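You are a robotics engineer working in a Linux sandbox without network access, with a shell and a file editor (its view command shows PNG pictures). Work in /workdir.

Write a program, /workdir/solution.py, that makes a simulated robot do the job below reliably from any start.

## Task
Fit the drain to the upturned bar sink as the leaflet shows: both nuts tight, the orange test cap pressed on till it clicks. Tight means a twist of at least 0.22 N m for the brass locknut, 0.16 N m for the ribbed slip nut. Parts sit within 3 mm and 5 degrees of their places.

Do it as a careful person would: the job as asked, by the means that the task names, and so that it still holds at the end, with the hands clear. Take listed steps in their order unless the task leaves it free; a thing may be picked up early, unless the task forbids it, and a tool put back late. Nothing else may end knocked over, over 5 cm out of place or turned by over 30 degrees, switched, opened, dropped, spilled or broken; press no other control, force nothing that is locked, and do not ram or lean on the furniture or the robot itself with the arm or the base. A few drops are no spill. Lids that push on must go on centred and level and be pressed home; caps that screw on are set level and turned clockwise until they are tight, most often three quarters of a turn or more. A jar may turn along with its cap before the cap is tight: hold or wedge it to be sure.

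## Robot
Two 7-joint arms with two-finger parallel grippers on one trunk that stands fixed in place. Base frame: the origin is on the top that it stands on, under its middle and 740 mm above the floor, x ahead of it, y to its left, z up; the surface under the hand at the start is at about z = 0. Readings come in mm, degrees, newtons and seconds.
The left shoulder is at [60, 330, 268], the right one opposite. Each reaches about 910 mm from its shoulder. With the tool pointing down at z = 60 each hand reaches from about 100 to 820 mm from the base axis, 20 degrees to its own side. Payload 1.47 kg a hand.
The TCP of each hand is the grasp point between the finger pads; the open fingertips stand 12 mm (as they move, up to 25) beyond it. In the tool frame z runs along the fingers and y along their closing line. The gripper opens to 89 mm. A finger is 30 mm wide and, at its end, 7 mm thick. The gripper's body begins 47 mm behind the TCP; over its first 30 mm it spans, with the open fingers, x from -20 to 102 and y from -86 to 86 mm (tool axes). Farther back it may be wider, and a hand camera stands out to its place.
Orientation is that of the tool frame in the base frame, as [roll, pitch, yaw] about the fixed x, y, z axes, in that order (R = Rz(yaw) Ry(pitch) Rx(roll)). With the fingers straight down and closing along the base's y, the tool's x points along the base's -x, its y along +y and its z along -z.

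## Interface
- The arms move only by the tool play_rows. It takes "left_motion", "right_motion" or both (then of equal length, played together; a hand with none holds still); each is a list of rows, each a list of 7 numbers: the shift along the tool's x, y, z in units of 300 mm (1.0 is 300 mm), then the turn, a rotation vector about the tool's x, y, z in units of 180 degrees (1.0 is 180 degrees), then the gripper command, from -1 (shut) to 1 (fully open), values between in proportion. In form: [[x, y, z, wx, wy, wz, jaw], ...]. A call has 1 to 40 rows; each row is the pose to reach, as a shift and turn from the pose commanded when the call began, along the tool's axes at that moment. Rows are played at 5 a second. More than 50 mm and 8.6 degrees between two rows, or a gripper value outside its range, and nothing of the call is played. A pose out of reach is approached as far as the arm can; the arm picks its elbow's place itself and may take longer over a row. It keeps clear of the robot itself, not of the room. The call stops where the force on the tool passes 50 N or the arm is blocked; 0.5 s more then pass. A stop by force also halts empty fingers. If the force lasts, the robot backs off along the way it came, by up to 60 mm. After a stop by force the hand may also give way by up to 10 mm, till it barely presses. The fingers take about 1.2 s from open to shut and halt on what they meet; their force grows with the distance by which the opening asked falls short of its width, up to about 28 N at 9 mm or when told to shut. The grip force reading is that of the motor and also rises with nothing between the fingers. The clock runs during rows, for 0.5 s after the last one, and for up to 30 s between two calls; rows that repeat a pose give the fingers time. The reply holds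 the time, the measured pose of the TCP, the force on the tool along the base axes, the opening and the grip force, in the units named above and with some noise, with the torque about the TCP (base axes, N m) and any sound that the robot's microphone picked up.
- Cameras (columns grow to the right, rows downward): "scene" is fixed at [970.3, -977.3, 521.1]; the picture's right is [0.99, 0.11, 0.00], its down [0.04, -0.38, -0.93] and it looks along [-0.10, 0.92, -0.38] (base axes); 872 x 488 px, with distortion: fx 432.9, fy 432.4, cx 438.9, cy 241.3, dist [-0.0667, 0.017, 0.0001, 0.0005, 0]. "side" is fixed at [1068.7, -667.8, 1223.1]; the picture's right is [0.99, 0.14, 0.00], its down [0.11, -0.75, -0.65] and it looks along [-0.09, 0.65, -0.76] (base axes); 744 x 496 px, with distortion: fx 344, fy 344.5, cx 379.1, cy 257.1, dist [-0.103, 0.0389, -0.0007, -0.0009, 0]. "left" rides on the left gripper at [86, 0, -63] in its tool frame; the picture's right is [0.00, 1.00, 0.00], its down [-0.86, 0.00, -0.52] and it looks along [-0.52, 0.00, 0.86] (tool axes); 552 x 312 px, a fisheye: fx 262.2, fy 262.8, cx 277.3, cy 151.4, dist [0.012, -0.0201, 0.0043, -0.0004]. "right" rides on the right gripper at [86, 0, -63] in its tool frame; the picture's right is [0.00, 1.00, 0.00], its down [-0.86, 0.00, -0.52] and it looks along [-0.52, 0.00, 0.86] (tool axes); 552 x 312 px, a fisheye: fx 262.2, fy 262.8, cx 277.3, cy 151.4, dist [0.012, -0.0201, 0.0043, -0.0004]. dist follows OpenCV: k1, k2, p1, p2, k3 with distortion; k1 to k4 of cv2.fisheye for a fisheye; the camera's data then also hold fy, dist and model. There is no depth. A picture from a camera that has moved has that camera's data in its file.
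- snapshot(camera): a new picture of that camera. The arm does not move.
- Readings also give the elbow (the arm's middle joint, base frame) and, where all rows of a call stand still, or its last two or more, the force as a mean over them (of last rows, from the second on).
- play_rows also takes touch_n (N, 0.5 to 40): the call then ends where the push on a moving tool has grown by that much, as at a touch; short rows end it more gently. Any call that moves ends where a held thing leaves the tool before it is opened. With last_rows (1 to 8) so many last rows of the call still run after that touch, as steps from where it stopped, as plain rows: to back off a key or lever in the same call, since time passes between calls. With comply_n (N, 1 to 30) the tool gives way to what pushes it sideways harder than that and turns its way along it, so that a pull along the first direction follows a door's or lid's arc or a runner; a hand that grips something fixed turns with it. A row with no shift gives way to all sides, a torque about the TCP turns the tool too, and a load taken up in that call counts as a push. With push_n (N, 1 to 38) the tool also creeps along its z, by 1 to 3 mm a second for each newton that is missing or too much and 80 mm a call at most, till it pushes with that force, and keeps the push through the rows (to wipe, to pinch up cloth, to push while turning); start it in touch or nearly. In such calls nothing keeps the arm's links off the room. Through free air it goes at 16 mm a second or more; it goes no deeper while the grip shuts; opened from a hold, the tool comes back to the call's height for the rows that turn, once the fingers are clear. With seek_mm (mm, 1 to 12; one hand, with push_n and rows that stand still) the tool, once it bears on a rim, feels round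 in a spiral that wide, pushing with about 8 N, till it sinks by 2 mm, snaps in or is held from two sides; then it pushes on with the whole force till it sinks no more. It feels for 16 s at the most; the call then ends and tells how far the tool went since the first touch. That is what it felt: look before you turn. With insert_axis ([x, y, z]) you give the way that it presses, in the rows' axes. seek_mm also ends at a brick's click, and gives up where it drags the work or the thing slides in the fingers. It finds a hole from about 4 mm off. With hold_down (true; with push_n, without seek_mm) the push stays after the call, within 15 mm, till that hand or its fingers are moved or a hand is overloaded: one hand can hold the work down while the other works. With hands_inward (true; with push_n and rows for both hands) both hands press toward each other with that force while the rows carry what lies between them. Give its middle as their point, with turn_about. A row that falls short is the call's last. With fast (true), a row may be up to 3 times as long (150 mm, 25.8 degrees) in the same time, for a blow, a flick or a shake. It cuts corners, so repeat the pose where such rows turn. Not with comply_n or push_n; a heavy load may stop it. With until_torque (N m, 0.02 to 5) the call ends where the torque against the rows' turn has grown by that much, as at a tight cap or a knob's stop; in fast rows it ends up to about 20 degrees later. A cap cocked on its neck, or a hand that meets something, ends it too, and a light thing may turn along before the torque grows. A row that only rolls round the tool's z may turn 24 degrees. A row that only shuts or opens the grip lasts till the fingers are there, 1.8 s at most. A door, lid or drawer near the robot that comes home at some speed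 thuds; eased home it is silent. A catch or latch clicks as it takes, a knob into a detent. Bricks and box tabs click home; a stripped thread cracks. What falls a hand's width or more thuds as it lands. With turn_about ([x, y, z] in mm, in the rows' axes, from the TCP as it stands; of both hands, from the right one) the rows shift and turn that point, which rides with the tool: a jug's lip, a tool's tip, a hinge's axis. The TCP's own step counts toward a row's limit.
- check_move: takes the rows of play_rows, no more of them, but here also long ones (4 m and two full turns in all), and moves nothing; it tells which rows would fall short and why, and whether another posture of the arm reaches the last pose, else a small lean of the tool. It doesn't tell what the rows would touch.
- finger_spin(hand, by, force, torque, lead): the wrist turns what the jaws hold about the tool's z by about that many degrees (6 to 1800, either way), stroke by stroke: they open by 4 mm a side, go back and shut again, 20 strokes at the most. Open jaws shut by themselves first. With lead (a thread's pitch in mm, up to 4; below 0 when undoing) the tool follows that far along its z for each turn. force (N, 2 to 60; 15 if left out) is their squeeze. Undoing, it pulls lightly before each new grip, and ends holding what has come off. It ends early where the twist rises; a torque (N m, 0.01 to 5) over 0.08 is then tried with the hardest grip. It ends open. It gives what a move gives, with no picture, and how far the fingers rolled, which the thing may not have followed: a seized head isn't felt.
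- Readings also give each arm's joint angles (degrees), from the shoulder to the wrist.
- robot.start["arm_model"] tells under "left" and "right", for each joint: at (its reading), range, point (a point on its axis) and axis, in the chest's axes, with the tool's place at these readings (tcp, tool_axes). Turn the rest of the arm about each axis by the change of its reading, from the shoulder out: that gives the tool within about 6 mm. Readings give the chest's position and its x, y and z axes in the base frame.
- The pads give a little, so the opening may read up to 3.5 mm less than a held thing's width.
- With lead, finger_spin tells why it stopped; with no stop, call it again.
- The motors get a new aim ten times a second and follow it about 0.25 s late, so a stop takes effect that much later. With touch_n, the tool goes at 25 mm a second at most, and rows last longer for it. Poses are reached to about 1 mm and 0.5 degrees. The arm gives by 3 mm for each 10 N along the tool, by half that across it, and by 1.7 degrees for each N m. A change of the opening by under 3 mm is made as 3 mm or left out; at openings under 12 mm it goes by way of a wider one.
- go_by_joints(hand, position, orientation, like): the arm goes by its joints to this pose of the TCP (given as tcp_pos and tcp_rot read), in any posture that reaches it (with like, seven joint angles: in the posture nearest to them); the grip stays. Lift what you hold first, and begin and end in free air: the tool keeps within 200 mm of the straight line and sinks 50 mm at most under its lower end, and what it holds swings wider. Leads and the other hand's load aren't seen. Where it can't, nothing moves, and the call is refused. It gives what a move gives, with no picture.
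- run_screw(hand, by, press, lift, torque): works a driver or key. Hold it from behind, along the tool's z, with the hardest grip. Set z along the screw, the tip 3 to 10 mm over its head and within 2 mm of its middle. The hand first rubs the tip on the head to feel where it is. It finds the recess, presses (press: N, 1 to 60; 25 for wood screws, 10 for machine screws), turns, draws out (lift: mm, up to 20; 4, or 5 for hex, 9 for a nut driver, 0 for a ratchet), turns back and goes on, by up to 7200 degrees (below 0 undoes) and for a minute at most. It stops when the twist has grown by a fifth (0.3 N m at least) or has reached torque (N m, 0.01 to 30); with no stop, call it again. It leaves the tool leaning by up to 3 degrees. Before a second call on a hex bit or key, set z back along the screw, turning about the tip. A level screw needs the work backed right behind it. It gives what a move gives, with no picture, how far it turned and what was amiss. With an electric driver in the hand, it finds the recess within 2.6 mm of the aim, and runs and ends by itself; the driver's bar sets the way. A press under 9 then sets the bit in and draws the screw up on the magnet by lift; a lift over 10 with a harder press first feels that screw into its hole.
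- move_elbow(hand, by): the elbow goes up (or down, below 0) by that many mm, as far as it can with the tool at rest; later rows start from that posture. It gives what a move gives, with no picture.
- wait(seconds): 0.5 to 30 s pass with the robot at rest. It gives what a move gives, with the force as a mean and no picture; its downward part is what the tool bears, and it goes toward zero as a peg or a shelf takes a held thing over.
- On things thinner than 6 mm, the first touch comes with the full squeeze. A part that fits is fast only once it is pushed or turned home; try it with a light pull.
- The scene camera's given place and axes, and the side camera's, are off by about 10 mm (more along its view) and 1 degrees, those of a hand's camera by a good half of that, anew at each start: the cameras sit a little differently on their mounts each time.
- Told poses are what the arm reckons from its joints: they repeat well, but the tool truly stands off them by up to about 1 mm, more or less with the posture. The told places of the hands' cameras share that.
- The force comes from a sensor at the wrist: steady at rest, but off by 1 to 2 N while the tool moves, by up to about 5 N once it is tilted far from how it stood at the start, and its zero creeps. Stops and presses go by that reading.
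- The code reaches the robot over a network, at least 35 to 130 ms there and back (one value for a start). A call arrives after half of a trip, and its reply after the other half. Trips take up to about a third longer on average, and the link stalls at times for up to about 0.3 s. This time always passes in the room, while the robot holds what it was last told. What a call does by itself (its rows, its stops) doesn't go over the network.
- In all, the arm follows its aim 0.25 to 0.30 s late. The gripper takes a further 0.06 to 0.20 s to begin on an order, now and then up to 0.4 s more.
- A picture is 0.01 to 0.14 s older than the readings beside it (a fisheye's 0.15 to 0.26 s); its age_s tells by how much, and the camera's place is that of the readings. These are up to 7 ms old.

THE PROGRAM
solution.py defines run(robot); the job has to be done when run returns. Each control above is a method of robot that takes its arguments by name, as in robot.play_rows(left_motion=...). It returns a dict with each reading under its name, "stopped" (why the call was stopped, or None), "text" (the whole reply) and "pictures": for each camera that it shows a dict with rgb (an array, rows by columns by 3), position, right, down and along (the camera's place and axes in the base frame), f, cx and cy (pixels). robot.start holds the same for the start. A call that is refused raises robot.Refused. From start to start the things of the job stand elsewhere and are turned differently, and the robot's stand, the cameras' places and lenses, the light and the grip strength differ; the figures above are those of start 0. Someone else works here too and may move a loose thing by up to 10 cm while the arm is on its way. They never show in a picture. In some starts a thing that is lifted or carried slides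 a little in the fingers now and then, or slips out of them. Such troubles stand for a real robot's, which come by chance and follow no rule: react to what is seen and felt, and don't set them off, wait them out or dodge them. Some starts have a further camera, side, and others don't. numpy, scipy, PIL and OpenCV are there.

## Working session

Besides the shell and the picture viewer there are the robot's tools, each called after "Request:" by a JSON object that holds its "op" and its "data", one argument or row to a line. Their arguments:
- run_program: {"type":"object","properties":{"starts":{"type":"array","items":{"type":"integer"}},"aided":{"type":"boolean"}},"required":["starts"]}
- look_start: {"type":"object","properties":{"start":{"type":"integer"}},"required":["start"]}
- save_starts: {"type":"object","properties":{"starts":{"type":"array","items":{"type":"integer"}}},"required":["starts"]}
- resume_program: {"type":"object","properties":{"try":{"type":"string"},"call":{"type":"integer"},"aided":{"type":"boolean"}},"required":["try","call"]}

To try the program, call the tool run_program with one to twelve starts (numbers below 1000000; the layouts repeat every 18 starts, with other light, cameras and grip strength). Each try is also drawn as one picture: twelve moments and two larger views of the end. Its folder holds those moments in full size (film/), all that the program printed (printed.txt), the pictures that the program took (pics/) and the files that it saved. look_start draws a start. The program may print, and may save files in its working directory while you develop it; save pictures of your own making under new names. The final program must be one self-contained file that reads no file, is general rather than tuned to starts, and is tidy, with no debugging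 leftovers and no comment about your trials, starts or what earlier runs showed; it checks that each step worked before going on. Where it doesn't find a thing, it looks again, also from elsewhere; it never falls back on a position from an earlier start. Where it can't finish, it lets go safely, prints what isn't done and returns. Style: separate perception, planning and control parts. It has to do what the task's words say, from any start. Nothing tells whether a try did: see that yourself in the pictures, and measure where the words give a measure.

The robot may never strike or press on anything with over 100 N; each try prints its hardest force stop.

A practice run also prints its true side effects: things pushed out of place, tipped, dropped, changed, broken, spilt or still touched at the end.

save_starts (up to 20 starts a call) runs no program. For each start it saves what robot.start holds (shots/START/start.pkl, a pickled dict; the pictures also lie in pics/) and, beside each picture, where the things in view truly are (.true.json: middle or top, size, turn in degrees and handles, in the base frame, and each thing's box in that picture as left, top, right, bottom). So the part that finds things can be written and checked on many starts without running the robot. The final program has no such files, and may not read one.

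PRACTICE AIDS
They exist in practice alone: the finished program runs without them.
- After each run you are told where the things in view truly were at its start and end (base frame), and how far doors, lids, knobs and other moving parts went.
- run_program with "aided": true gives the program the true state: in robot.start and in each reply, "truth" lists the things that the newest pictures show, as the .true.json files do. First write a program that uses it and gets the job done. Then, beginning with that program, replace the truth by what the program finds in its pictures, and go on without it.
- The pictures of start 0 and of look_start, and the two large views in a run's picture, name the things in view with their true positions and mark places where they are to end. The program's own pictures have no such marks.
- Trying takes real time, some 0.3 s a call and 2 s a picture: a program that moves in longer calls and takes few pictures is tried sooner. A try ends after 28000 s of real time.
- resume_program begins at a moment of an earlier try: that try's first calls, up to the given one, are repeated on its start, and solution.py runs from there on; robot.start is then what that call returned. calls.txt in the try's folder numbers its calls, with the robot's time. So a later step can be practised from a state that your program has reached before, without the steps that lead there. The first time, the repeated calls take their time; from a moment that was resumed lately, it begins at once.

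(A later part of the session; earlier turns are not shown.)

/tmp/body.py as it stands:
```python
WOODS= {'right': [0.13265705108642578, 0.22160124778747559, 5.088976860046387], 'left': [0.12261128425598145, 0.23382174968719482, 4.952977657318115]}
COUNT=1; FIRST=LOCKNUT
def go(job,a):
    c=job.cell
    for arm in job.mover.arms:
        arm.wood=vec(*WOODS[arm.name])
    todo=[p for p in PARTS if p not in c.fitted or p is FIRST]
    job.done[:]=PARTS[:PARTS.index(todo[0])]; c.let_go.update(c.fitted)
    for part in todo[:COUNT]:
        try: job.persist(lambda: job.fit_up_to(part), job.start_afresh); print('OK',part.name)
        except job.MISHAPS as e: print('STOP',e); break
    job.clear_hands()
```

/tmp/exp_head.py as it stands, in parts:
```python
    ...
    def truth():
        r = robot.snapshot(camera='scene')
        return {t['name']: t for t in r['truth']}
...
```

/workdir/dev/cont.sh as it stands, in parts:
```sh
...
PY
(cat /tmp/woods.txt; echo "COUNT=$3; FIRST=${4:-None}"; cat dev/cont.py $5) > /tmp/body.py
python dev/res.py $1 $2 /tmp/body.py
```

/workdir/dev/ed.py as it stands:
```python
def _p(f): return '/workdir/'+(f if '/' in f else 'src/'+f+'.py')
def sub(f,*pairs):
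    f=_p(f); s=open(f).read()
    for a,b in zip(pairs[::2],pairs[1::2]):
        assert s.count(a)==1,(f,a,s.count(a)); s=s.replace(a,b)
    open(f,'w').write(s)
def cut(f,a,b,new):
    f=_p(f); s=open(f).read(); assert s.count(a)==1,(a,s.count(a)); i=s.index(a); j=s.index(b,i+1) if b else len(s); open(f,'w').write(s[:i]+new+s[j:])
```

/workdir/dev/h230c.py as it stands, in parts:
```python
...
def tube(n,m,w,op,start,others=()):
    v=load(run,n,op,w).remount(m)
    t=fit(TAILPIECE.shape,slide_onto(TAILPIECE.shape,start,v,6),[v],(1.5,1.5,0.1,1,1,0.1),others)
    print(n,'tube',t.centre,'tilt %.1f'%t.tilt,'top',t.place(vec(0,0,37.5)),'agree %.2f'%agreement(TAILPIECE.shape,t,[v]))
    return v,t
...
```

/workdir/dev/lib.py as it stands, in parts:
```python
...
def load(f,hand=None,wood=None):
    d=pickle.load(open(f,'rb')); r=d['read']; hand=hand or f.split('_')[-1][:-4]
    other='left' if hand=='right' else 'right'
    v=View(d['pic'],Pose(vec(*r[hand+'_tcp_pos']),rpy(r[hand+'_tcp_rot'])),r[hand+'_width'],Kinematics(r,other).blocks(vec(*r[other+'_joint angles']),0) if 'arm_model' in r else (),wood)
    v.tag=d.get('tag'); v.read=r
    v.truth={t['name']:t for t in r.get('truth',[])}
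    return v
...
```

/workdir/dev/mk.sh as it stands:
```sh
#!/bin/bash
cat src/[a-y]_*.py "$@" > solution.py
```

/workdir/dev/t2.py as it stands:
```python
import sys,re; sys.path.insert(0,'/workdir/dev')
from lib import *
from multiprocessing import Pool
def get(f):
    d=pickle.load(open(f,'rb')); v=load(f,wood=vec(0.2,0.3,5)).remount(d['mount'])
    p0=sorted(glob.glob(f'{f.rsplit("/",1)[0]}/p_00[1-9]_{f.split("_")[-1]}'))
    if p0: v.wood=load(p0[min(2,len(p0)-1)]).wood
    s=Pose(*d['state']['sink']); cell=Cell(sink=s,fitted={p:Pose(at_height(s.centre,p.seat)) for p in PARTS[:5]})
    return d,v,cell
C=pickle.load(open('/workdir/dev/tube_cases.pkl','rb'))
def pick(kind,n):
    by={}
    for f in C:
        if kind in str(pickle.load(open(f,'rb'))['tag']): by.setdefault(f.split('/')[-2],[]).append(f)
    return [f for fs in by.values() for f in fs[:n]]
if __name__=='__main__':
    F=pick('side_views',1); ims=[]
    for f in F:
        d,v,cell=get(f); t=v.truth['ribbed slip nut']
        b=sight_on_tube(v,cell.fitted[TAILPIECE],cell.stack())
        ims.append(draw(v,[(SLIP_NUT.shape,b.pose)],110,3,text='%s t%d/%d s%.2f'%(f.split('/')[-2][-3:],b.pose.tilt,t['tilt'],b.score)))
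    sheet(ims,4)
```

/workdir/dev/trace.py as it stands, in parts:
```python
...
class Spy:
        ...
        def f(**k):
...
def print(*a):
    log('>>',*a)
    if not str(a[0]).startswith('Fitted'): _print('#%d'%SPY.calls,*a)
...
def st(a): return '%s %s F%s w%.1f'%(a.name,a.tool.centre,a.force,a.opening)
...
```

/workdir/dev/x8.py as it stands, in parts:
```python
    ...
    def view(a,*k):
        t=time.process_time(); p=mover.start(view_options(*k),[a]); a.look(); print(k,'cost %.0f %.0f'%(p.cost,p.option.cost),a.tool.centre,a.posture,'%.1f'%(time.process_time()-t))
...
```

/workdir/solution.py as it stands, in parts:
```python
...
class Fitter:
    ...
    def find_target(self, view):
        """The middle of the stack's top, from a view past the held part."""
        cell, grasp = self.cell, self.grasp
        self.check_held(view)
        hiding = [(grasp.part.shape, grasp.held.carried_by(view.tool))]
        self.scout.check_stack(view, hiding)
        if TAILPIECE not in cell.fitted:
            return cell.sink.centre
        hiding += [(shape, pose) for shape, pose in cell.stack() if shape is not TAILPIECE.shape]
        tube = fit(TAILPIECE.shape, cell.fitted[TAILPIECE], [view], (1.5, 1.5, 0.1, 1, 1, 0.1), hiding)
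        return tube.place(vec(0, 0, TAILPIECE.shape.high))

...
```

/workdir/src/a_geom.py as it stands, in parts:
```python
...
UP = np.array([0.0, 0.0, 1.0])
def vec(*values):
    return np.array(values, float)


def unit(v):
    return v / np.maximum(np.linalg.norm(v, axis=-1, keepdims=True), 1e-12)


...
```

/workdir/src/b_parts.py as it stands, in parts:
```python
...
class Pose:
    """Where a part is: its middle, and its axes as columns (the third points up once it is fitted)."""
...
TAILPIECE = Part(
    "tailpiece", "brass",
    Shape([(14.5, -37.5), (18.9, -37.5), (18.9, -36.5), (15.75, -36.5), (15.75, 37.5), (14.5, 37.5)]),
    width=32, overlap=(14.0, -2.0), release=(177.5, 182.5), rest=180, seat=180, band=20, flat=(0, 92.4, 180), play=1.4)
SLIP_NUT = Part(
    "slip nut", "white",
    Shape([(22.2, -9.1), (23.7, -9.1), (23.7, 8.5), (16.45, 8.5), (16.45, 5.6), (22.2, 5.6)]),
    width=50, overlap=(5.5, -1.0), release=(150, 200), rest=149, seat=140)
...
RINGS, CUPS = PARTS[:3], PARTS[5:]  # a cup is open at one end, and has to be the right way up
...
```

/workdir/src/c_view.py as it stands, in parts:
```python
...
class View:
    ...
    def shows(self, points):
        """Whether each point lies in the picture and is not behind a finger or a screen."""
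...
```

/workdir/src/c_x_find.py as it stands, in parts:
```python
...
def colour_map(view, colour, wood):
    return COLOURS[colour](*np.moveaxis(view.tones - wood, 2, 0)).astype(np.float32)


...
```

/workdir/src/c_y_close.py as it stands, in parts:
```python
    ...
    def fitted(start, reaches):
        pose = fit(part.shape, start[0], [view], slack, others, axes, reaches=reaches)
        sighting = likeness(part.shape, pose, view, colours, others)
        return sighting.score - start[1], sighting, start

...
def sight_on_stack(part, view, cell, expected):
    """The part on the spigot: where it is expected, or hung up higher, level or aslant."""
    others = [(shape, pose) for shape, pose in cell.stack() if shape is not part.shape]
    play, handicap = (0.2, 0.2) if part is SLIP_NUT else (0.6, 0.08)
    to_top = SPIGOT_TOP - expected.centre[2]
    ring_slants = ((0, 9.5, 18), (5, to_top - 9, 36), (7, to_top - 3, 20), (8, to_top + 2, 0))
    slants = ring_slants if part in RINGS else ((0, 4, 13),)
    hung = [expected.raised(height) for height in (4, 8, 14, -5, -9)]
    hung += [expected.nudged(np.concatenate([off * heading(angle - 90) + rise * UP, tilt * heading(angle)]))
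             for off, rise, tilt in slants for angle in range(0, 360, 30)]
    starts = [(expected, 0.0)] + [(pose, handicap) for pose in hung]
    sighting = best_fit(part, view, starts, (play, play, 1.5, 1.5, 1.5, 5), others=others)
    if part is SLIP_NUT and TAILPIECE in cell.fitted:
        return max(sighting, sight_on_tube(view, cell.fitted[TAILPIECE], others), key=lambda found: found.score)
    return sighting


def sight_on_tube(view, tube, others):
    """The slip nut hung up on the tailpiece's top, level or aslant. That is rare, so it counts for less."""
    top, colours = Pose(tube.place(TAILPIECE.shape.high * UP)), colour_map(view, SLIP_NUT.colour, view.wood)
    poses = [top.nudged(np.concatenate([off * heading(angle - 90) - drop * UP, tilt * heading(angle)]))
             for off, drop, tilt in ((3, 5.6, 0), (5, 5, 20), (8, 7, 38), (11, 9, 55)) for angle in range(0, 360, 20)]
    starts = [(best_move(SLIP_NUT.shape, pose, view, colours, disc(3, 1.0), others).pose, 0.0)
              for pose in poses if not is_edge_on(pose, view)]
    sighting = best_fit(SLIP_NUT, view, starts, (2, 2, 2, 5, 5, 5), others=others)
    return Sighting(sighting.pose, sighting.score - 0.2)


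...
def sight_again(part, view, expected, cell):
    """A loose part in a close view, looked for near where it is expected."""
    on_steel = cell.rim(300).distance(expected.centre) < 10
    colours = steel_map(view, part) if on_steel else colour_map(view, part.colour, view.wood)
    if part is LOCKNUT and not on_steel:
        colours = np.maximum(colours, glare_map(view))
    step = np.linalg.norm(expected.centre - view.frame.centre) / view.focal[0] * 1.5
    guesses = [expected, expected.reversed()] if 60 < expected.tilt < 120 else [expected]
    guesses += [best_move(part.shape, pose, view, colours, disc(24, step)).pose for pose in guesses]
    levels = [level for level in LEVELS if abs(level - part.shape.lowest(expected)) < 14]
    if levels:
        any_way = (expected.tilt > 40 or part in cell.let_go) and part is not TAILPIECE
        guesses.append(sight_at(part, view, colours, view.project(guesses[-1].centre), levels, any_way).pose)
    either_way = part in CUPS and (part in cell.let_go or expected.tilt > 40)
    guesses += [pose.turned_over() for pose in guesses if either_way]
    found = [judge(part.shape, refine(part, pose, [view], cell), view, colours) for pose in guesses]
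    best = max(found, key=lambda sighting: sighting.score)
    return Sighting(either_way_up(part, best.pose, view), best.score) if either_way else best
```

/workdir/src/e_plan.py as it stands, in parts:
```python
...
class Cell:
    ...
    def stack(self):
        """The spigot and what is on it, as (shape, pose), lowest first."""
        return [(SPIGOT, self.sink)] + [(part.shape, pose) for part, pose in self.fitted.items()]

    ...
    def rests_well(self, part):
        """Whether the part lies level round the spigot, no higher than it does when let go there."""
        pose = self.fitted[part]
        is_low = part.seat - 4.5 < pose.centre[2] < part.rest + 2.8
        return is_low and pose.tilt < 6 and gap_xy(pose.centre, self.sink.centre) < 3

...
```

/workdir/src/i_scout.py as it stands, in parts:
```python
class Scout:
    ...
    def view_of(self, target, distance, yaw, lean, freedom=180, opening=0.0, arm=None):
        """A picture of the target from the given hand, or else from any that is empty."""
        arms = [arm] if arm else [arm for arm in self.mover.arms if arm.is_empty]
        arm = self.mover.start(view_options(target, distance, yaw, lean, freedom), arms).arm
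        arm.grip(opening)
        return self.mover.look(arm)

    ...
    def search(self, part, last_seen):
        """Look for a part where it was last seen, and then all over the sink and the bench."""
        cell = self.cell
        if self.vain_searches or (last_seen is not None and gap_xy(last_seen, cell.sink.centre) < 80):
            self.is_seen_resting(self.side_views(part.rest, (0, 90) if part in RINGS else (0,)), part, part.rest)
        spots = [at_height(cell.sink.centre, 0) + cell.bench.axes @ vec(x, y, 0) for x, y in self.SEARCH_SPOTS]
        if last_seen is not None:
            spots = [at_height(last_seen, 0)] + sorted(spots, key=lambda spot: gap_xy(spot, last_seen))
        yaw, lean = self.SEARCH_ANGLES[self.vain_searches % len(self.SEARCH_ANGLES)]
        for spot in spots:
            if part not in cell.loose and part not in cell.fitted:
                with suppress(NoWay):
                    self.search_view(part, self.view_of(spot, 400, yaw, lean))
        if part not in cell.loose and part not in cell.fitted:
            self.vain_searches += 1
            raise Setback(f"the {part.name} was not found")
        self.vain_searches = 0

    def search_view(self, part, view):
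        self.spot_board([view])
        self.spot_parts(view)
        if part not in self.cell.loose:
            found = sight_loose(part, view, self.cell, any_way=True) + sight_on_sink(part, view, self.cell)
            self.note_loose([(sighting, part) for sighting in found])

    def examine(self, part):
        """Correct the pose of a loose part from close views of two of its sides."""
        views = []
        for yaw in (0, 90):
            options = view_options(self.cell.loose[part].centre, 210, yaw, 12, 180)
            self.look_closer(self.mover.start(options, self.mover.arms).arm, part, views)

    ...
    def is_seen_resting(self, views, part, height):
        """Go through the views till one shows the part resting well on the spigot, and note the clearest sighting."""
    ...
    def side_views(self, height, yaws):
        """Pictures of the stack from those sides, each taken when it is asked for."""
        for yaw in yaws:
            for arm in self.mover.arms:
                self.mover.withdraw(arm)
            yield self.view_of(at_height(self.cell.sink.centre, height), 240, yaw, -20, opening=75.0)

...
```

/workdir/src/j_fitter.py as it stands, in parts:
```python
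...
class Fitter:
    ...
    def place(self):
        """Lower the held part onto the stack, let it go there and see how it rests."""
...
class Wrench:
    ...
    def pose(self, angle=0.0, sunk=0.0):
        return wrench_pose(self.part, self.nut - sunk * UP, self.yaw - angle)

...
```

View /workdir/pics/m.png

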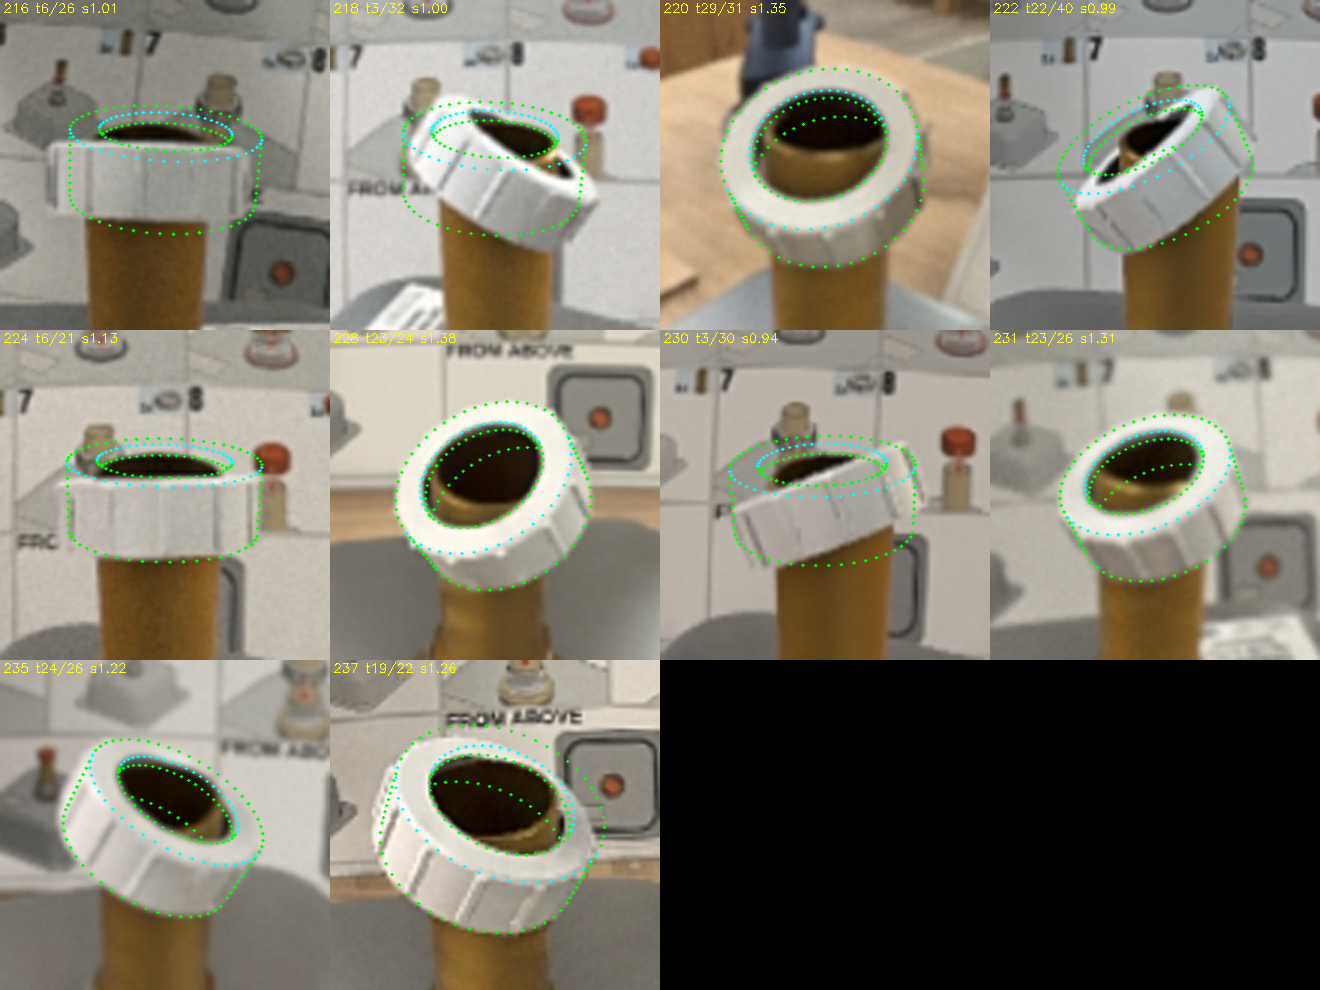

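```bash
cd /workdir; cat > /tmp/e.py <<'E'
import sys; sys.path.insert(0,'/workdir/dev')
from ed import *
sub('c_y_close','''             for off, drop, tilt in ((3, 5.6, 0), (5, 5, 20), (8, 7, 38), (11, 9, 55)) for angle in range(0, 360, 20)]''',
'''             for off, drop, tilt in ((3, 5.6, 0), (1, 9, 24), (4, 9, 38), (11, 9, 55)) for angle in range(0, 360, 20)]''')
E
python /tmp/e.py; cat > dev/t3.py <<'E'
from t2 import *
def one(f):
    d,v,cell=get(f); t=v.truth['ribbed slip nut']; t0=time.time()
    try: b=sight_on_tube(v,cell.fitted[TAILPIECE],cell.stack())
    except Exception as e: return f[-25:],str(d['tag'])[-14:],repr(e)
    return f[-25:],str(d['tag'])[-14:],'dist %.0f elev %.0f'%(np.linalg.norm(b.pose.centre-v.frame.centre),np.degrees(np.arcsin(unit(v.frame.centre-b.pose.centre)[2]))),'s %.2f'%b.score,'t %.0f/%d'%(b.pose.tilt,t['tilt']),np.round(b.pose.centre-vec(*t['centre']),1),'%.1fs'%(time.time()-t0)
if __name__=='__main__':
    F=pick('search/view_of',2)+pick('look_closer',2)+pick('side_views',2)
    with Pool(2) as P:
        for r in P.map(one,F): print(*r)
E
cd dev; python t3.py; grep -n "def view_options" -A16 ../src/f_grasp.py
```

```text
_start216/p_047_right.pkl search/view_of dist 199 elev 76 s 1.41 t 27/26 [ 0.1 -2.4  0.8] 1.8s
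_start216/p_048_right.pkl search/view_of dist 263 elev 46 s -0.20 t 0/26 [-3.7 -4.1  2.9] 1.0s
_start218/p_065_right.pkl search/view_of dist 193 elev 80 s 1.38 t 34/32 [-0.2 -1.6  1.1] 1.7s
_start218/p_066_right.pkl search/view_of dist 260 elev 46 s -0.20 t 0/32 [-3.  -5.   2.9] 0.9s
1_start222/p_050_left.pkl search/view_of dist 256 elev 31 s -0.20 t 0/40 [-2.   1.5  2.9] 0.8s
_start222/p_051_right.pkl search/view_of dist 268 elev 45 s -0.20 t 0/40 [-2.   1.5  2.9] 1.0s
_start224/p_060_right.pkl search/view_of dist 190 elev 80 s 1.43 t 1/21 [-3.2  0.4  1.4] 1.8s
_start224/p_061_right.pkl search/view_of dist 202 elev 67 s 1.55 t 22/21 [-1.7  0.3  0.4] 1.6s
_start230/p_047_right.pkl search/view_of dist 198 elev 81 s 1.35 t 33/30 [-0.5  0.3  1.4] 1.7s
_start230/p_048_right.pkl search/view_of dist 264 elev 47 s -0.20 t 0/30 [-0.9 -2.2  2.9] 1.0s
1_start216/p_052_left.pkl /g/look_closer dist 216 elev 4 s -0.20 t 24/26 [-2.4 -1.7 -0.5] 0.5s
1_start216/p_088_left.pkl /g/look_closer dist 208 elev 3 s -0.20 t 24/26 [-2.7 -1.3 -0.5] 0.5s
_start218/p_081_right.pkl /g/look_closer dist 177 elev 54 s 1.36 t 33/32 [ 0.6 -0.5  0.8] 1.5s
1_start220/p_054_left.pkl /g/look_closer dist 208 elev 49 s 1.41 t 37/31 [-2.1  1.2 -1.6] 1.5s
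1_start220/p_055_left.pkl /g/look_closer dist 141 elev 32 s 1.25 t 29/31 [ 1.6 -1.5  1.4] 1.3s
1_start222/p_057_left.pkl /g/look_closer dist 285 elev 3 s -0.20 t 24/40 [-1.6  5.4 -0.5] 0.5s
1_start222/p_073_left.pkl /g/look_closer dist 172 elev 6 s -0.20 t 24/40 [-0.   4.7 -0.5] 0.5s
1_start224/p_055_left.pkl /g/look_closer dist 202 elev 54 s 1.30 t 23/21 [ 1.  -1.6  0.9] 1.5s
1_start224/p_056_left.pkl /g/look_closer dist 147 elev 49 s 1.40 t 22/21 [ 1.  -1.2  1. ] 1.4s
_start228/p_058_right.pkl /g/look_closer dist 221 elev 43 s 1.38 t 26/24 [ 1.5 -1.6  0.5] 1.3s
_start228/p_059_right.pkl /g/look_closer dist 165 elev 30 s 1.34 t 22/24 [ 1.1 -0.7 -0.2] 1.2s
1_start230/p_055_left.pkl /g/look_closer dist 357 elev -5 s -0.20 t 24/30 [-2.2  0.2 -0.5] 0.5s
_start230/p_074_right.pkl /g/look_closer dist 421 elev -2 s -0.20 t 24/30 [-0.3  1.2 -0.5] 0.5s
_start231/p_047_right.pkl /g/look_closer dist 210 elev 55 s 1.44 t 38/26 [-1.5  1.5 -0.3] 1.6s
_start231/p_048_right.pkl /g/look_closer dist 146 elev 47 s 1.28 t 24/26 [-0.2 -1.1  0.8] 1.4s
_start235/p_053_right.pkl /g/look_closer dist 224 elev 65 s 1.44 t 23/26 [-1.  -0.4 -0.2] 1.6s
1_start235/p_057_left.pkl /g/look_closer dist 221 elev 49 s 1.30 t 26/26 [ 1.5 -0.5  0.8] 1.4s
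1_start237/p_055_left.pkl /g/look_closer dist 203 elev 33 s 1.39 t 22/22 [1.7 0.6 1.1] 1.2s
1_start237/p_056_left.pkl /g/look_closer dist 144 elev 26 s 1.43 t 22/22 [1.1 0.3 0.4] 1.2s
1_start216/p_046_left.pkl _views/view_of dist 200 elev 25 s 1.01 t 7/26 [-3.6  2.8  3. ] 1.2s
1_start216/p_051_left.pkl _views/view_of dist 216 elev 34 s 1.06 t 24/26 [-1.6 -0.7 -2.1] 1.2s
1_start218/p_064_left.pkl _views/view_of dist 215 elev 25 s 1.13 t 27/32 [-2.4 -1.4 -0.4] 1.2s
_start218/p_074_right.pkl _views/view_of dist 216 elev 61 s 1.47 t 25/32 [-0.5 -1.2 -1.2] 1.5s
1_start220/p_053_left.pkl _views/view_of dist 196 elev 26 s 1.36 t 30/31 [-0.5 -0.6 -0.3] 1.2s
1_start222/p_049_left.pkl _views/view_of dist 207 elev 25 s 0.97 t 1/40 [3.7 5.4 3.1] 1.2s
_start222/p_055_right.pkl _views/view_of dist 227 elev 44 s 0.87 t 30/40 [ 0.   0.3 -0.3] 1.4s
1_start224/p_054_left.pkl _views/view_of dist 197 elev 23 s 1.13 t 7/21 [-1.7  0.6  4.1] 1.0s
1_start224/p_059_left.pkl _views/view_of dist 196 elev 24 s 1.12 t 7/21 [-0.9  0.6  4.1] 1.0s
1_start228/p_057_left.pkl _views/view_of dist 206 elev 42 s 1.38 t 24/24 [2.3 1.3 0.7] 1.3s
1_start230/p_046_left.pkl _views/view_of dist 207 elev 25 s 0.94 t 3/30 [ 0.7 -1.7  3.2] 1.1s
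_start230/p_053_right.pkl _views/view_of dist 222 elev 60 s 1.36 t 32/30 [-0.1  0.9  0.4] 1.4s
1_start231/p_046_left.pkl _views/view_of dist 221 elev 26 s 1.28 t 25/26 [-0.  -1.5  0.2] 1.1s
1_start235/p_052_left.pkl _views/view_of dist 203 elev 38 s 1.22 t 27/26 [ 0.9 -0.5  0.7] 1.2s
1_start235/p_056_left.pkl _views/view_of dist 205 elev 38 s 1.20 t 27/26 [ 0.4 -1.   0.3] 1.3s
1_start237/p_051_left.pkl _views/view_of dist 182 elev 38 s 1.44 t 23/22 [ 2.  -0.5  1.2] 1.2s
1_start237/p_054_left.pkl _views/view_of dist 194 elev 24 s 1.41 t 22/22 [ 1.2 -0.3  0.4] 0.8s
20:def view_options(target, distance, yaw, lean, freedom=30):
21-    """Tool poses from which the hand's camera has the target in the middle, as near to the given view as may be."""
22-    options = []
23-    for turned, tipped, nearer in itertools.product(range(-freedom, freedom + 1, 15), (0, -12, 12, -24, 24), (0, 0.12)):
24-        axes = leaning(yaw + turned, lean + tipped)
25-        tool = Pose(target - axes @ (CAMERA_PLACE + distance * (1 - nearer) * CAMERA_AXIS), axes)
26-        options.append(Option(0.3 * abs(turned) + 0.5 * abs(tipped) + 60 * nearer, [tool]))
27-    return options
28-
29-
30-def floor_under(part, pose):
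31-    """Height that the fingertips may go down to beside a part; astride the rings' rails that is their board."""
32-    level = min(LEVELS, key=lambda height: abs(height - part.shape.lowest(pose)))
33-    return BOARD_TOP if level == RAIL_TOP and not part.offset else level
34-
35-
36-def takes_with_corners(part, pose, axes):
```

```bash
cd /workdir; cat > /tmp/e.py <<'E'
import sys; sys.path.insert(0,'/workdir/dev')
from ed import *
sub('c_y_close','''        return max(sighting, sight_on_tube(view, cell.fitted[TAILPIECE], others), key=lambda found: found.score)''',
'''        return max(sighting, sight_on_tube(view, cell), key=lambda found: found.score)''',
'''def sight_on_tube(view, tube, others):''','''def sight_on_tube(view, cell):''',
'''    top, colours = Pose(tube.place(TAILPIECE.shape.high * UP)), colour_map(view, SLIP_NUT.colour, view.wood)
''','''    top, colours = Pose(cell.tube_top()), colour_map(view, SLIP_NUT.colour, view.wood)
    others = [(shape, pose) for shape, pose in cell.stack() if shape is not SLIP_NUT.shape]
''',
'''    """A loose part in a close view, looked for near where it is expected."""
''','''    """A loose part in a close view, looked for near where it is expected."""
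    if part is SLIP_NUT and TAILPIECE in cell.fitted and np.linalg.norm(expected.centre - cell.tube_top()) < 22:
        return sight_on_tube(view, cell)
''')
sub('i_scout','''            self.is_seen_resting(self.side_views(part.rest, (0, 90) if part in RINGS else (0,)), part, part.rest)
        spots''','''            self.search_stack(part)
        spots''',
'''    def search_view(self''','''    def search_stack(self, part):
        """Look for a part on the stack: from the side, and for a slip nut that may hang aslant also from above."""
        cell = self.cell
        self.is_seen_resting(self.side_views(part.rest, (0, 90) if part in RINGS else (0,)), part, part.rest)
        if part is SLIP_NUT and not (part in cell.fitted and cell.rests_well(part)):
            sighting = sight_on_tube(self.view_of(cell.tube_top(), 220, 0, 8), cell)
            if sighting.score > self.ON_STACK:
                cell.fitted[part] = sighting.pose

    def search_view(self''')
E
python /tmp/e.py; grep -n "class Cell" -A112 src/*.py | cut -d- -f3- | sed -n 1,115p; sed -n 1,70p runs/091_start226/log.txt | grep -n "" | sed -n 30,62p | cut -c1-200
```

```text
src/e_plan.py:18:class Cell:
    """What has been seen of the workplace."""
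    bench: Pose = None    # front left corner of the top; x points out at the front
    leaflet: Pose = None  # middle of its footprint; x points the way it faces
    sink: Pose = None     # middle of the spigot's top
    board: Pose = None    # middle of the footprint of the board with the two pegs
    loose: dict = field(default_factory=dict)
    fitted: dict = field(default_factory=dict)
    let_go: set = field(default_factory=set)  # parts that have left a hand, and so may lie any way up
    unhooked: bool = False
    rail_passed: bool = False

    def stack(self):
        """The spigot and what is on it, as (shape, pose), lowest first."""
        return [(SPIGOT, self.sink)] + [(part.shape, pose) for part, pose in self.fitted.items()]

    def stack_top(self):
        return max(pose.centre[2] + shape.high for shape, pose in self.stack())

    def centre_on_stack(self, part, height):
        yaw = bearing(self.fitted.get(part, self.sink).axes[:, 0])
        self.fitted[part] = Pose(at_height(self.sink.centre, height), turn(UP, yaw))

    def is_on_stack(self, part):
        return part in self.fitted or (part in self.loose and gap_xy(self.loose[part].centre, self.sink.centre) < 30)

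    def rests_well(self, part):
        """Whether the part lies level round the spigot, no higher than it does when let go there."""
        pose = self.fitted[part]
        is_low = part.seat - 4.5 < pose.centre[2] < part.rest + 2.8
        return is_low and pose.tilt < 6 and gap_xy(pose.centre, self.sink.centre) < 3

    def lies_on_top(self, part):
        """Whether a ring has not got round the spigot but lies on its top."""
        pose = self.fitted[part]
        high_side = pose.centre[2] + part.shape.radius * np.hypot(*pose.axis[:2])
        return high_side > SPIGOT_TOP and gap_xy(pose.centre, self.sink.centre) > 3

    def is_seated(self, part):
        return self.rests_well(part) and self.fitted[part].centre[2] < part.seat + 2.8

    def rail(self, rise=0.0):
        """The rod that stands out from the stud behind the bench; with `rise`, also the air above it."""
        return Block(self.bench.place(vec(-700, -330, 458 + rise / 2)), vec(0, 190, rise / 2), self.bench.axes, 10.0)

    def room_blocks(self):
        blocks = [Block.capsule((-30, 0, 80), (-175, 0, 700), 32)]
        if self.bench is not None:
            stud = Block(self.bench.place(vec(-690, 342, 500)), vec(50, 490, 1000), self.bench.axes)
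            lamp = Block(self.bench.place(vec(-1085, -328, 400)), vec(90, 120, 400), self.bench.axes)
            blocks += [self.rail(300.0 * self.rail_passed), stud, lamp]
        return blocks

    def leaflet_blocks(self):
        if self.leaflet is None:
            return [Block(vec(200, 15, 0), vec(100, 285, LEAFLET_HEIGHT + 5))]
        face, length = leaflet_face(self.leaflet), np.hypot(LEAFLET_FRONT - LEAFLET_BACK, LEAFLET_HEIGHT)
        return [Block(face.place(vec(0, 0, length / 2)), vec(3, LEAFLET_HALF, length / 2), face.axes),
                Block(face.centre, vec(0, LEAFLET_HALF, 0), face.axes, 15.0),
                Block(self.leaflet.place(vec(-35, 0, 50)), vec(60, LEAFLET_HALF, 50), self.leaflet.axes)]

    def bowl(self, margin=0.0):
        half = vec(BOWL_HALF - 20, BOWL_HALF - 20, BOWL_TOP - 20)
        return Block(at_height(self.sink.centre, 0), half, self.sink.axes, 20.0 + margin)

    def screens(self):
        """The big things that hide the bench top."""
        return [self.rim(10), self.bowl(), *self.leaflet_blocks()]

    def solid_blocks(self, leaflet=True):
        """What the arms keep off at all times. The hand works close to bench and bowl, so these are drawn small."""
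        work = [] if self.sink is None else [Block(vec(0, 0, -20), vec(2000, 2000, 10)), self.bowl(-10)]
        return self.room_blocks() + work + (self.leaflet_blocks() if leaflet else [])

    def part_blocks(self, but=None):
        pegs = [] if self.board is None else [Block(self.board.place(peg), PEG_HALF, cylinder=True) for peg in PEGS]
        return pegs + [part.shape.bounds(pose) for part, pose in self.loose.items() if part != but]

    def board_blocks(self):
        return [] if self.board is None else [Block(self.board.centre, BOARD_HALF, self.board.axes)]

    def beyond_board(self, point):
        """The level step from the nearest point of the board to this one."""
        if self.board is None:
            return np.zeros(3)
        local = self.board.local(at_height(point, 0))
        return self.board.axes @ (local - np.clip(local, -BOARD_HALF, BOARD_HALF))

    def tops(self):
        """The bench and the board on it, which loose parts lie on."""
        return [Block(vec(0, 0, -50), vec(2000, 2000, 50)), *self.board_blocks()]

    def rim(self, height):
        return Block(at_height(self.sink.centre, 0), vec(RIM_HALF, RIM_HALF, height), self.sink.axes)

    def is_free(self, points, margin):
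        """Whether the points lie on the bare bench top, this far from its edges and from all that stands on it."""
        local = self.bench.local(points)[..., :2]
        on_bench = np.all((local < -2 * margin) & (local > 2 * margin - vec(BENCH_DEPTH, BENCH_WIDTH)))
        blocks = [self.rim(BOWL_TOP), *self.board_blocks(), *self.part_blocks(), *self.leaflet_blocks()]
        return on_bench and all(block.distance(points).min() > margin for block in blocks)

    def move_sink(self, pose):
        self.fitted = {part: at.within(self.sink).carried_by(pose) for part, at in self.fitted.items()}
        self.sink = pose

    def air_blocks(self):
        """What is kept clear of on the way from one place to another."""
        if self.sink is None:
            return [Block(np.zeros(3), vec(2000, 2000, 150))]
        column = Block.capsule(at_height(self.sink.centre, 0), at_height(self.sink.centre, self.stack_top() - 20), 30)
        return [Block(np.zeros(3), vec(2000, 2000, 45)), self.bowl(15), column] + self.part_blocks()

30:#97 p11 135s look_closer [ 591.8 -232.1   23. ] t0.0 y0 
31:#97 p11 135s rail_bearing 104 
32:#97 p11 135s nearby_grasp opt c9 [ 567.6 -231.7   46.5] t180.0 y-91 
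33:#101 p12 139s sight_again rubber gasket [ 591.7 -231.9   23. ] t0.0 y0 s=1.47| err [ 1.7  1.1 -0. ] t0 y103.0 
34:#101 p12 139s look_closer [ 591.8 -232.    23. ] t0.0 y0 
35:#101 p12 139s rail_bearing 104 
36:#101 p12 139s nearby_grasp opt c9 [ 567.6 -231.5   46.5] t180.0 y-91 
37:#103 p12 144s feel False right [ 567.8 -231.4   46.6] F[-0.2 -0.2  0. ] w26.0 short 0.3 
38:#107 p12 150s feel True right [ 553.7 -231.3   44.4] F[-1.  -0.2  0.6] w16.8 short 3.4 
39:#112 p13 155s sight_held rubber gasket from [  0.2 -24.2  21.4] ax-0.1 to [  0.  -24.7  21. ] t179.3 y-91 s=1.67 ax-0.6 | err [-0.1 -1.2 -0.4] t0 
40:#115 p13 160s start right c2/0 q[ 58  14 -21 101   6  66  35] [476.    4.3 160.1] t179.3 y-0 
41:#117 p14 161s sight_held rubber gasket from [  0.  -24.7  21. ] ax-0.6 to [  0.1 -24.7  21.7] t179.3 y-91 s=1.66 ax-0.1 | err [ 0.3 -1.   0.5] t1 
42:#117 p14 161s sight_stack [477.3  30.4 140. ] t0.0 y14 s=0.55| err [1.3 0.4 0. ] t0 y104.0 
43:#125 p14 170s feel False right [478.1   5.7 172.1] F[-0.1  0.   0. ] w10.8 short 0.6 
44:#130 p15 175s lower True 
45:#134 p16 178s sight_stack [477.5  30.5 140. ] t0.0 y14 s=0.38| err [1.5 0.5 0. ] t0 y104.0 
46:#134 p16 178s sight_on_stack rubber gasket [477.3  25.6 131.5] t35.9 y90 s=0.89| err [  0.3 -12.4 -73.5] t1 y-164.0 
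47:#136 p16 184s park True right 
48:#138 p16 186s start left c3/0 q[-145  -43  165   55   18  101   23] [562.   30.5 222.7] t160.0 y0 
49:#141 p17 189s sight_stack [474.9  29.3 140. ] t0.0 y14 s=0.48| err [-1.1 -0.7  0. ] t0 y104.0 
50:#141 p17 189s sight_on_stack rubber gasket [474.9  29.2 102.3] t0.1 y14 s=0.72| err [ -16.1  570.2 -176.7] t1 y167.0 
51:#141 p17 189s >> Setback: the rubber gasket is not seen on the spigot.
52:#142 p17 191s start left c1/0 q[-141  -43  158   56   22  102   21] [559.5  29.3 222.7] t160.0 y0 
53:#144 p18 192s sight_stack [475.2  29.3 140. ] t0.0 y14 s=0.47| err [-0.8 -0.7  0. ] t0 y104.0 
54:#144 p18 192s sight_on_stack rubber gasket [475.   29.2  98.2] t0.5 y14 s=0.88| err [ -16.   570.2 -180.8] t1 y167.0 
55:#145 p18 195s start left c16/14 q[-141  -20  156   93   26   79   54] [535.   89.1 222.7] t160.0 y45 
56:#147 p19 196s sight_stack [475.4  28.9 140. ] t0.0 y14 s=0.52| err [-0.6 -1.1  0. ] t0 y104.0 
57:#147 p19 196s sight_on_stack rubber gasket [475.5  29.1 100.4] t0.6 y14 s=0.64| err [ -15.5  570.1 -178.6] t1 y167.0 
58:#150 p19 202s park True left 
59:#155 p19 211s start right c6/4 q[ 78   5 -30 104 -21  62  72] [474.3  31.2 304.3] t156.0 y-15 
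60:#158 p20 213s find_board ([487.7 360.5  -0. ] t0.0 y90, 0.74) 
61:#158 p20 213s note_loose  cap[551 490  13]1 iece[419 485  41]8  nut[619 231  21]12 ring[ 532 -316   22]0 sher[375 275  10]4 knut[ 432 -270   27]1 
62:#158 p20 213s sight_on_sink ([477.4  95.7 122.4] t43.6 y7 s=0.36, [563.6  -6.1 122.5] t46.8 y-7 s=0.22, [406.1  19.7 122.1] t44.8 y6 s=0.19) 
```

```bash
cd /workdir; cat > /tmp/e.py <<'E'
import sys; sys.path.insert(0,'/workdir/dev')
from ed import *
sub('e_plan','''    def centre_on_stack(self''','''    def tube_top(self):
        return self.fitted[TAILPIECE].place(TAILPIECE.shape.high * UP)

    def centre_on_stack(self''')
E
python /tmp/e.py; ls dev/*.py | tr '\n' ' '; ls dev | grep -i "resum\|replay"; cat dev/resume.py 2>/dev/null | head -50
```

```text
dev/aid.py dev/aid2.py dev/arm.py dev/b1.py dev/b2.py dev/b3.py dev/b4.py dev/b5.py dev/b6.py dev/b7.py dev/b8.py dev/ba.py dev/base.py dev/calls.py dev/cam.py dev/carry.py dev/cont.py dev/crop.py dev/drops.py dev/ed.py dev/f1.py dev/f2.py dev/f3.py dev/f4.py dev/f5.py dev/f6.py dev/f7.py dev/fake.py dev/g1.py dev/g2.py dev/g3.py dev/g4.py dev/g5.py dev/g6.py dev/g7.py dev/g8.py dev/gbj.py dev/get.py dev/h1.py dev/h2.py dev/h230.py dev/h230b.py dev/h230c.py dev/h230d.py dev/h3.py dev/h4.py dev/h5.py dev/h6.py dev/h7.py dev/h8.py dev/h9.py dev/lib.py dev/mont.py dev/mp.py dev/mq.py dev/opt.py dev/ov_arm.py dev/pm.py dev/pp.py dev/raw.py dev/rehearse2.py dev/rehearse3.py dev/rehearse4.py dev/res.py dev/slides.py dev/sum.py dev/t1.py dev/t2.py dev/t3.py dev/t4.py dev/trace.py dev/v.py dev/v1.py dev/v2.py dev/wrapl.py dev/x1.py dev/x2.py dev/x3.py dev/x4.py dev/x5.py dev/x5lib.py dev/x6.py dev/x7.py dev/x8.py dev/x9.py 
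```

```bash
cd /workdir; cat dev/res.py; echo ------; cat dev/cont.py; echo -----; cd dev; sed -i 's/sight_on_tube(v,cell.fitted\[TAILPIECE\],cell.stack())/sight_on_tube(v,cell)/' t2.py t3.py h9.py; cat > t5.py <<'E'
from t2 import *
# false positives of sight_on_tube: views from above of the tube without a nut hanging on it
def one(f):
    d=pickle.load(open(f,'rb')); st=d.get('state')
    if not st or not st['sink'] or 4 not in st['fitted'] or 6 in st['fitted'] or st['grasp']: return None
    if f in C: return None
    d,v,cell=get(f); top=cell.tube_top(); r=v.frame.centre-top
    if np.linalg.norm(r)>330 or unit(r)[2]<0.6 or not v.shows(top[None])[0]: return None
    b=sight_on_tube(v,cell); t=v.truth.get('ribbed slip nut',{})
    return round(b.score,2),f[-26:],str(d['tag'])[-14:],round(float(np.degrees(np.arcsin(unit(r)[2])))),t.get('centre')
if __name__=='__main__':
    F=[f for r in sorted(glob.glob('/workdir/runs/0[89]*_start*'))[-45:] for f in sorted(glob.glob(r+'/p_0[3-9]*.pkl'))]
    with Pool(2) as P: R=[r for r in P.map(one,F,20) if r]
    print(len(F),len(R),np.percentile([r[0] for r in R],[50,90,97,100])); print(*sorted(R,key=lambda r:-r[0])[:8],sep='\n')
E
timeout 400 python t5.py
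```

```text
# res.py RUN PIC body.py : solution.py that restores the job's state as it was at picture PIC; prints the call to resume at
import sys,glob,pickle,re,base64
run,n,body=sys.argv[1],int(sys.argv[2]),sys.argv[3]
fs=sorted(glob.glob(f'/workdir/runs/{run}/p_*.pkl'))[:n]; mounts={}
for f in fs:
    d=pickle.load(open(f,'rb')); mounts[f.split('_')[-1][:-4]]=d['mount']
keep={k:d['read'][k] for k in ('arm_model','chest position','chest axes')}
calls=[l.split()[0] for l in open(f'/workdir/runs/{run}/calls.txt') if 'snapshot' in l]
src=''.join(open(f).read() for f in sorted(glob.glob('/workdir/src/[a-y]_*.py')))+open('/workdir/dev/trace.py').read()
src+='\nSAVED=pickle.loads(__import__("base64").b64decode(%r))\n'%base64.b64encode(pickle.dumps((keep,mounts,d['state'],d['read'].get('truth',[]))))+'''
def restore(robot):
    keep,mounts,s,truth=SAVED; robot.start.update(keep); global SPY
    SPY=Spy(robot); SPY.T={**{t['name']:t for t in truth},**SPY.T}; job=SPY.job=Job(SPY); c=job.cell; P=lambda p:p and Pose(*p)
    c.bench,c.leaflet,c.sink,c.board=(P(s[k]) for k in ('bench','leaflet','sink','board')); c.loose={PARTS[k]:P(p) for k,p in s['loose'].items()}; c.fitted={PARTS[k]:P(p) for k,p in s['fitted'].items()}
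    c.unhooked=True; c.rail_passed=job.mover.left.kin.clearance(job.mover.left.posture[None],[c.rail(300.0)])[0]>20
    for a in job.mover.arms: a.mount=mounts.get(a.name)
    a=getattr(job.mover,%r)
    if s['grasp']: p=PARTS[s['grasp'][0]]; job.fitter.grasp=Grasp(p,a,P(s['grasp'][1]),P(s['grasp'][1]).carried_by(a.tool).raised(-70),p.width); a.asked_opening=0.0
    return job,a
def tr(p):
    t=SPY.T[NAMES.get(p,p)]; return '%%s t%%s y%%s'%%(t['centre'],t['tilt'],t['yaw'])
def run(robot): go(*restore(robot))
'''%fs[-1].split('_')[-1][:-4]+open(body).read()
open('/workdir/solution.py','w').write(src); print('call',min((l.split() for l in open(f'/workdir/runs/{run}/calls.txt') if 'snapshot' in l),key=lambda l:abs(float(l[1])-d['read']['time']))[0])
------
def go(job,a):
    c=job.cell
    for arm in job.mover.arms:
        arm.wood=vec(*WOODS[arm.name])
    todo=[p for p in PARTS if p not in c.fitted or p is FIRST]
    job.done[:]=PARTS[:PARTS.index(todo[0])]; c.let_go.update(c.fitted)
    for part in todo[:COUNT]:
        try: job.persist(lambda: job.fit_up_to(part), job.start_afresh); print('OK',part.name)
        except job.MISHAPS as e: print('STOP',e); break
    job.clear_hands()
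-----
650 13 [0.76 0.92 1.03 1.08]
(1.08, '1_start231/p_052_right.pkl', 'p_to/fit/place', 76, [471.0, 14.0, 149.0])
(0.93, '91_start220/p_059_left.pkl', 'p_to/fit/place', 61, [420.0, 38.0, 149.0])
(0.87, '1_start233/p_048_right.pkl', 'p_to/fit/place', 69, [588.0, 155.0, 9.0])
(0.85, '1_start228/p_062_right.pkl', 'p_to/fit/place', 61, [515.0, 75.0, 149.0])
(0.76, '91_start216/p_040_left.pkl', 'p_to/fit/place', 46, [633.0, 443.0, 9.0])
(0.76, '91_start222/p_043_left.pkl', 'p_to/fit/place', 73, [350.0, 413.0, 9.0])
(0.76, '91_start235/p_064_left.pkl', 'p_to/fit/place', 40, [478.0, 2.0, 149.0])
(0.75, '91_start228/p_051_left.pkl', 'p_to/fit/place', 72, [482.0, 550.0, 14.0])
```

```bash
cd /workdir; cat > dev/mkres.py <<'E'
import sys,subprocess; sys.path.insert(0,'/workdir/dev')
from lib import *
run,n=sys.argv[1:3]
W={h:[float(x) for x in load(sorted(glob.glob(f'/workdir/runs/{run}/p_0*_{h}.pkl'))[2 if h=='right' else 0]).wood] for h in ('left','right')}
body=open('/workdir/dev/cont.py').read().replace("    for part in todo","    job.fitter.last_seen[todo[0]]=c.sink.centre\n    for part in todo").replace("a.asked_opening","a.asked_opening")
open('/tmp/body.py','w').write('WOODS=%r; FIRST=None; COUNT=1\n'%W+body)
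subprocess.run(['python','/workdir/dev/res.py',run,n,'/tmp/body.py'])
E
python dev/mkres.py 091_start222 48; head -3 /tmp/body.py | cut -c1-200
```

```text
call 477
WOODS={'left': [0.11667501926422119, 0.1656164526939392, 5.147700786590576], 'right': [0.09414494037628174, 0.15195143222808838, 5.218311786651611]}; FIRST=None; COUNT=1
def go(job,a):
    c=job.cell
```

Request:
{"op": "resume_program", "data": {
  "try": "091_start222",
  "call": 477,
  "aided": true
}}

```text
start 222: the program ran to its end; ended at 966 s after 166 calls; force stops 0; side effects: none; picture: runs/092_start222/film.png
truly, at the start (base frame, mm): upturned bar sink middle [479.0, 42.0, 70.0], turned 86.0 degrees; rubber gasket middle [589.0, -205.0, 23.0], turned 98.0 degrees; friction ring middle [519.0, -286.0, 22.0], turned 98.0 degrees; tailpiece washer middle [503.0, 228.0, 6.0], turned 54.0 degrees; flanged tailpiece middle [557.0, 467.0, 38.0], turned 13.0 degrees; brass locknut middle [431.0, -227.0, 27.0], turned 98.0 degrees; ribbed slip nut middle [350.0, 413.0, 9.0], turned 178.0 degrees; test cap middle [528.0, 395.0, 19.0], turned 75.0 degrees; leaflet middle [187.0, -16.0, 133.0], turned 91.0 degrees; pipe board middle [490.0, 360.0, 15.0], turned 90.0 degrees; ring board middle [515.0, -251.0, 11.0], turned 98.0 degrees
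truly, at the end (base frame, mm): upturned bar sink middle [479.0, 41.0, 70.0], turned 83.0 degrees; rubber gasket middle [478.0, 42.0, 102.0], turned 173.0 degrees; friction ring middle [479.0, 41.0, 105.0], turned 176.0 degrees; flanged tailpiece middle [478.0, 42.0, 180.0], turned 109.0 degrees; brass locknut middle [479.0, 41.0, 111.0], turned -166.0 degrees; ribbed slip nut middle [479.0, 41.0, 140.0], turned 145.0 degrees; test cap middle [528.0, 395.0, 19.0], turned 75.0 degrees; pipe board middle [490.0, 360.0, 15.0], turned 90.0 degrees; ring board middle [515.0, -251.0, 11.0], turned 98.0 degrees
#1 Setback: the slip nut is not in the hand.
#14 Setback: the slip nut is hung up.
#163 OK slip nut
```

```bash
cd /workdir; cat > /tmp/e.py <<'E'
import sys; sys.path.insert(0,'/workdir/dev')
from ed import *
sub('j_fitter','''        return tube.place(vec(0, 0, TAILPIECE.shape.high))''','''        return tube.place(TAILPIECE.shape.high * UP)''')
E
python /tmp/e.py; dev/mk.sh; python -c "import ast;ast.parse(open('solution.py').read())"; awk 'length>120' solution.py; python -m pyflakes solution.py 2>&1 | head; cp solution.py dev/bak/solution_093.py; cp -r src dev/bak/src_ctx19a
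```

```text
        """Feel that the part is still between the fingers. If not, they let go of what they may have shut on instead."""
python3.13: No module named pyflakes
```

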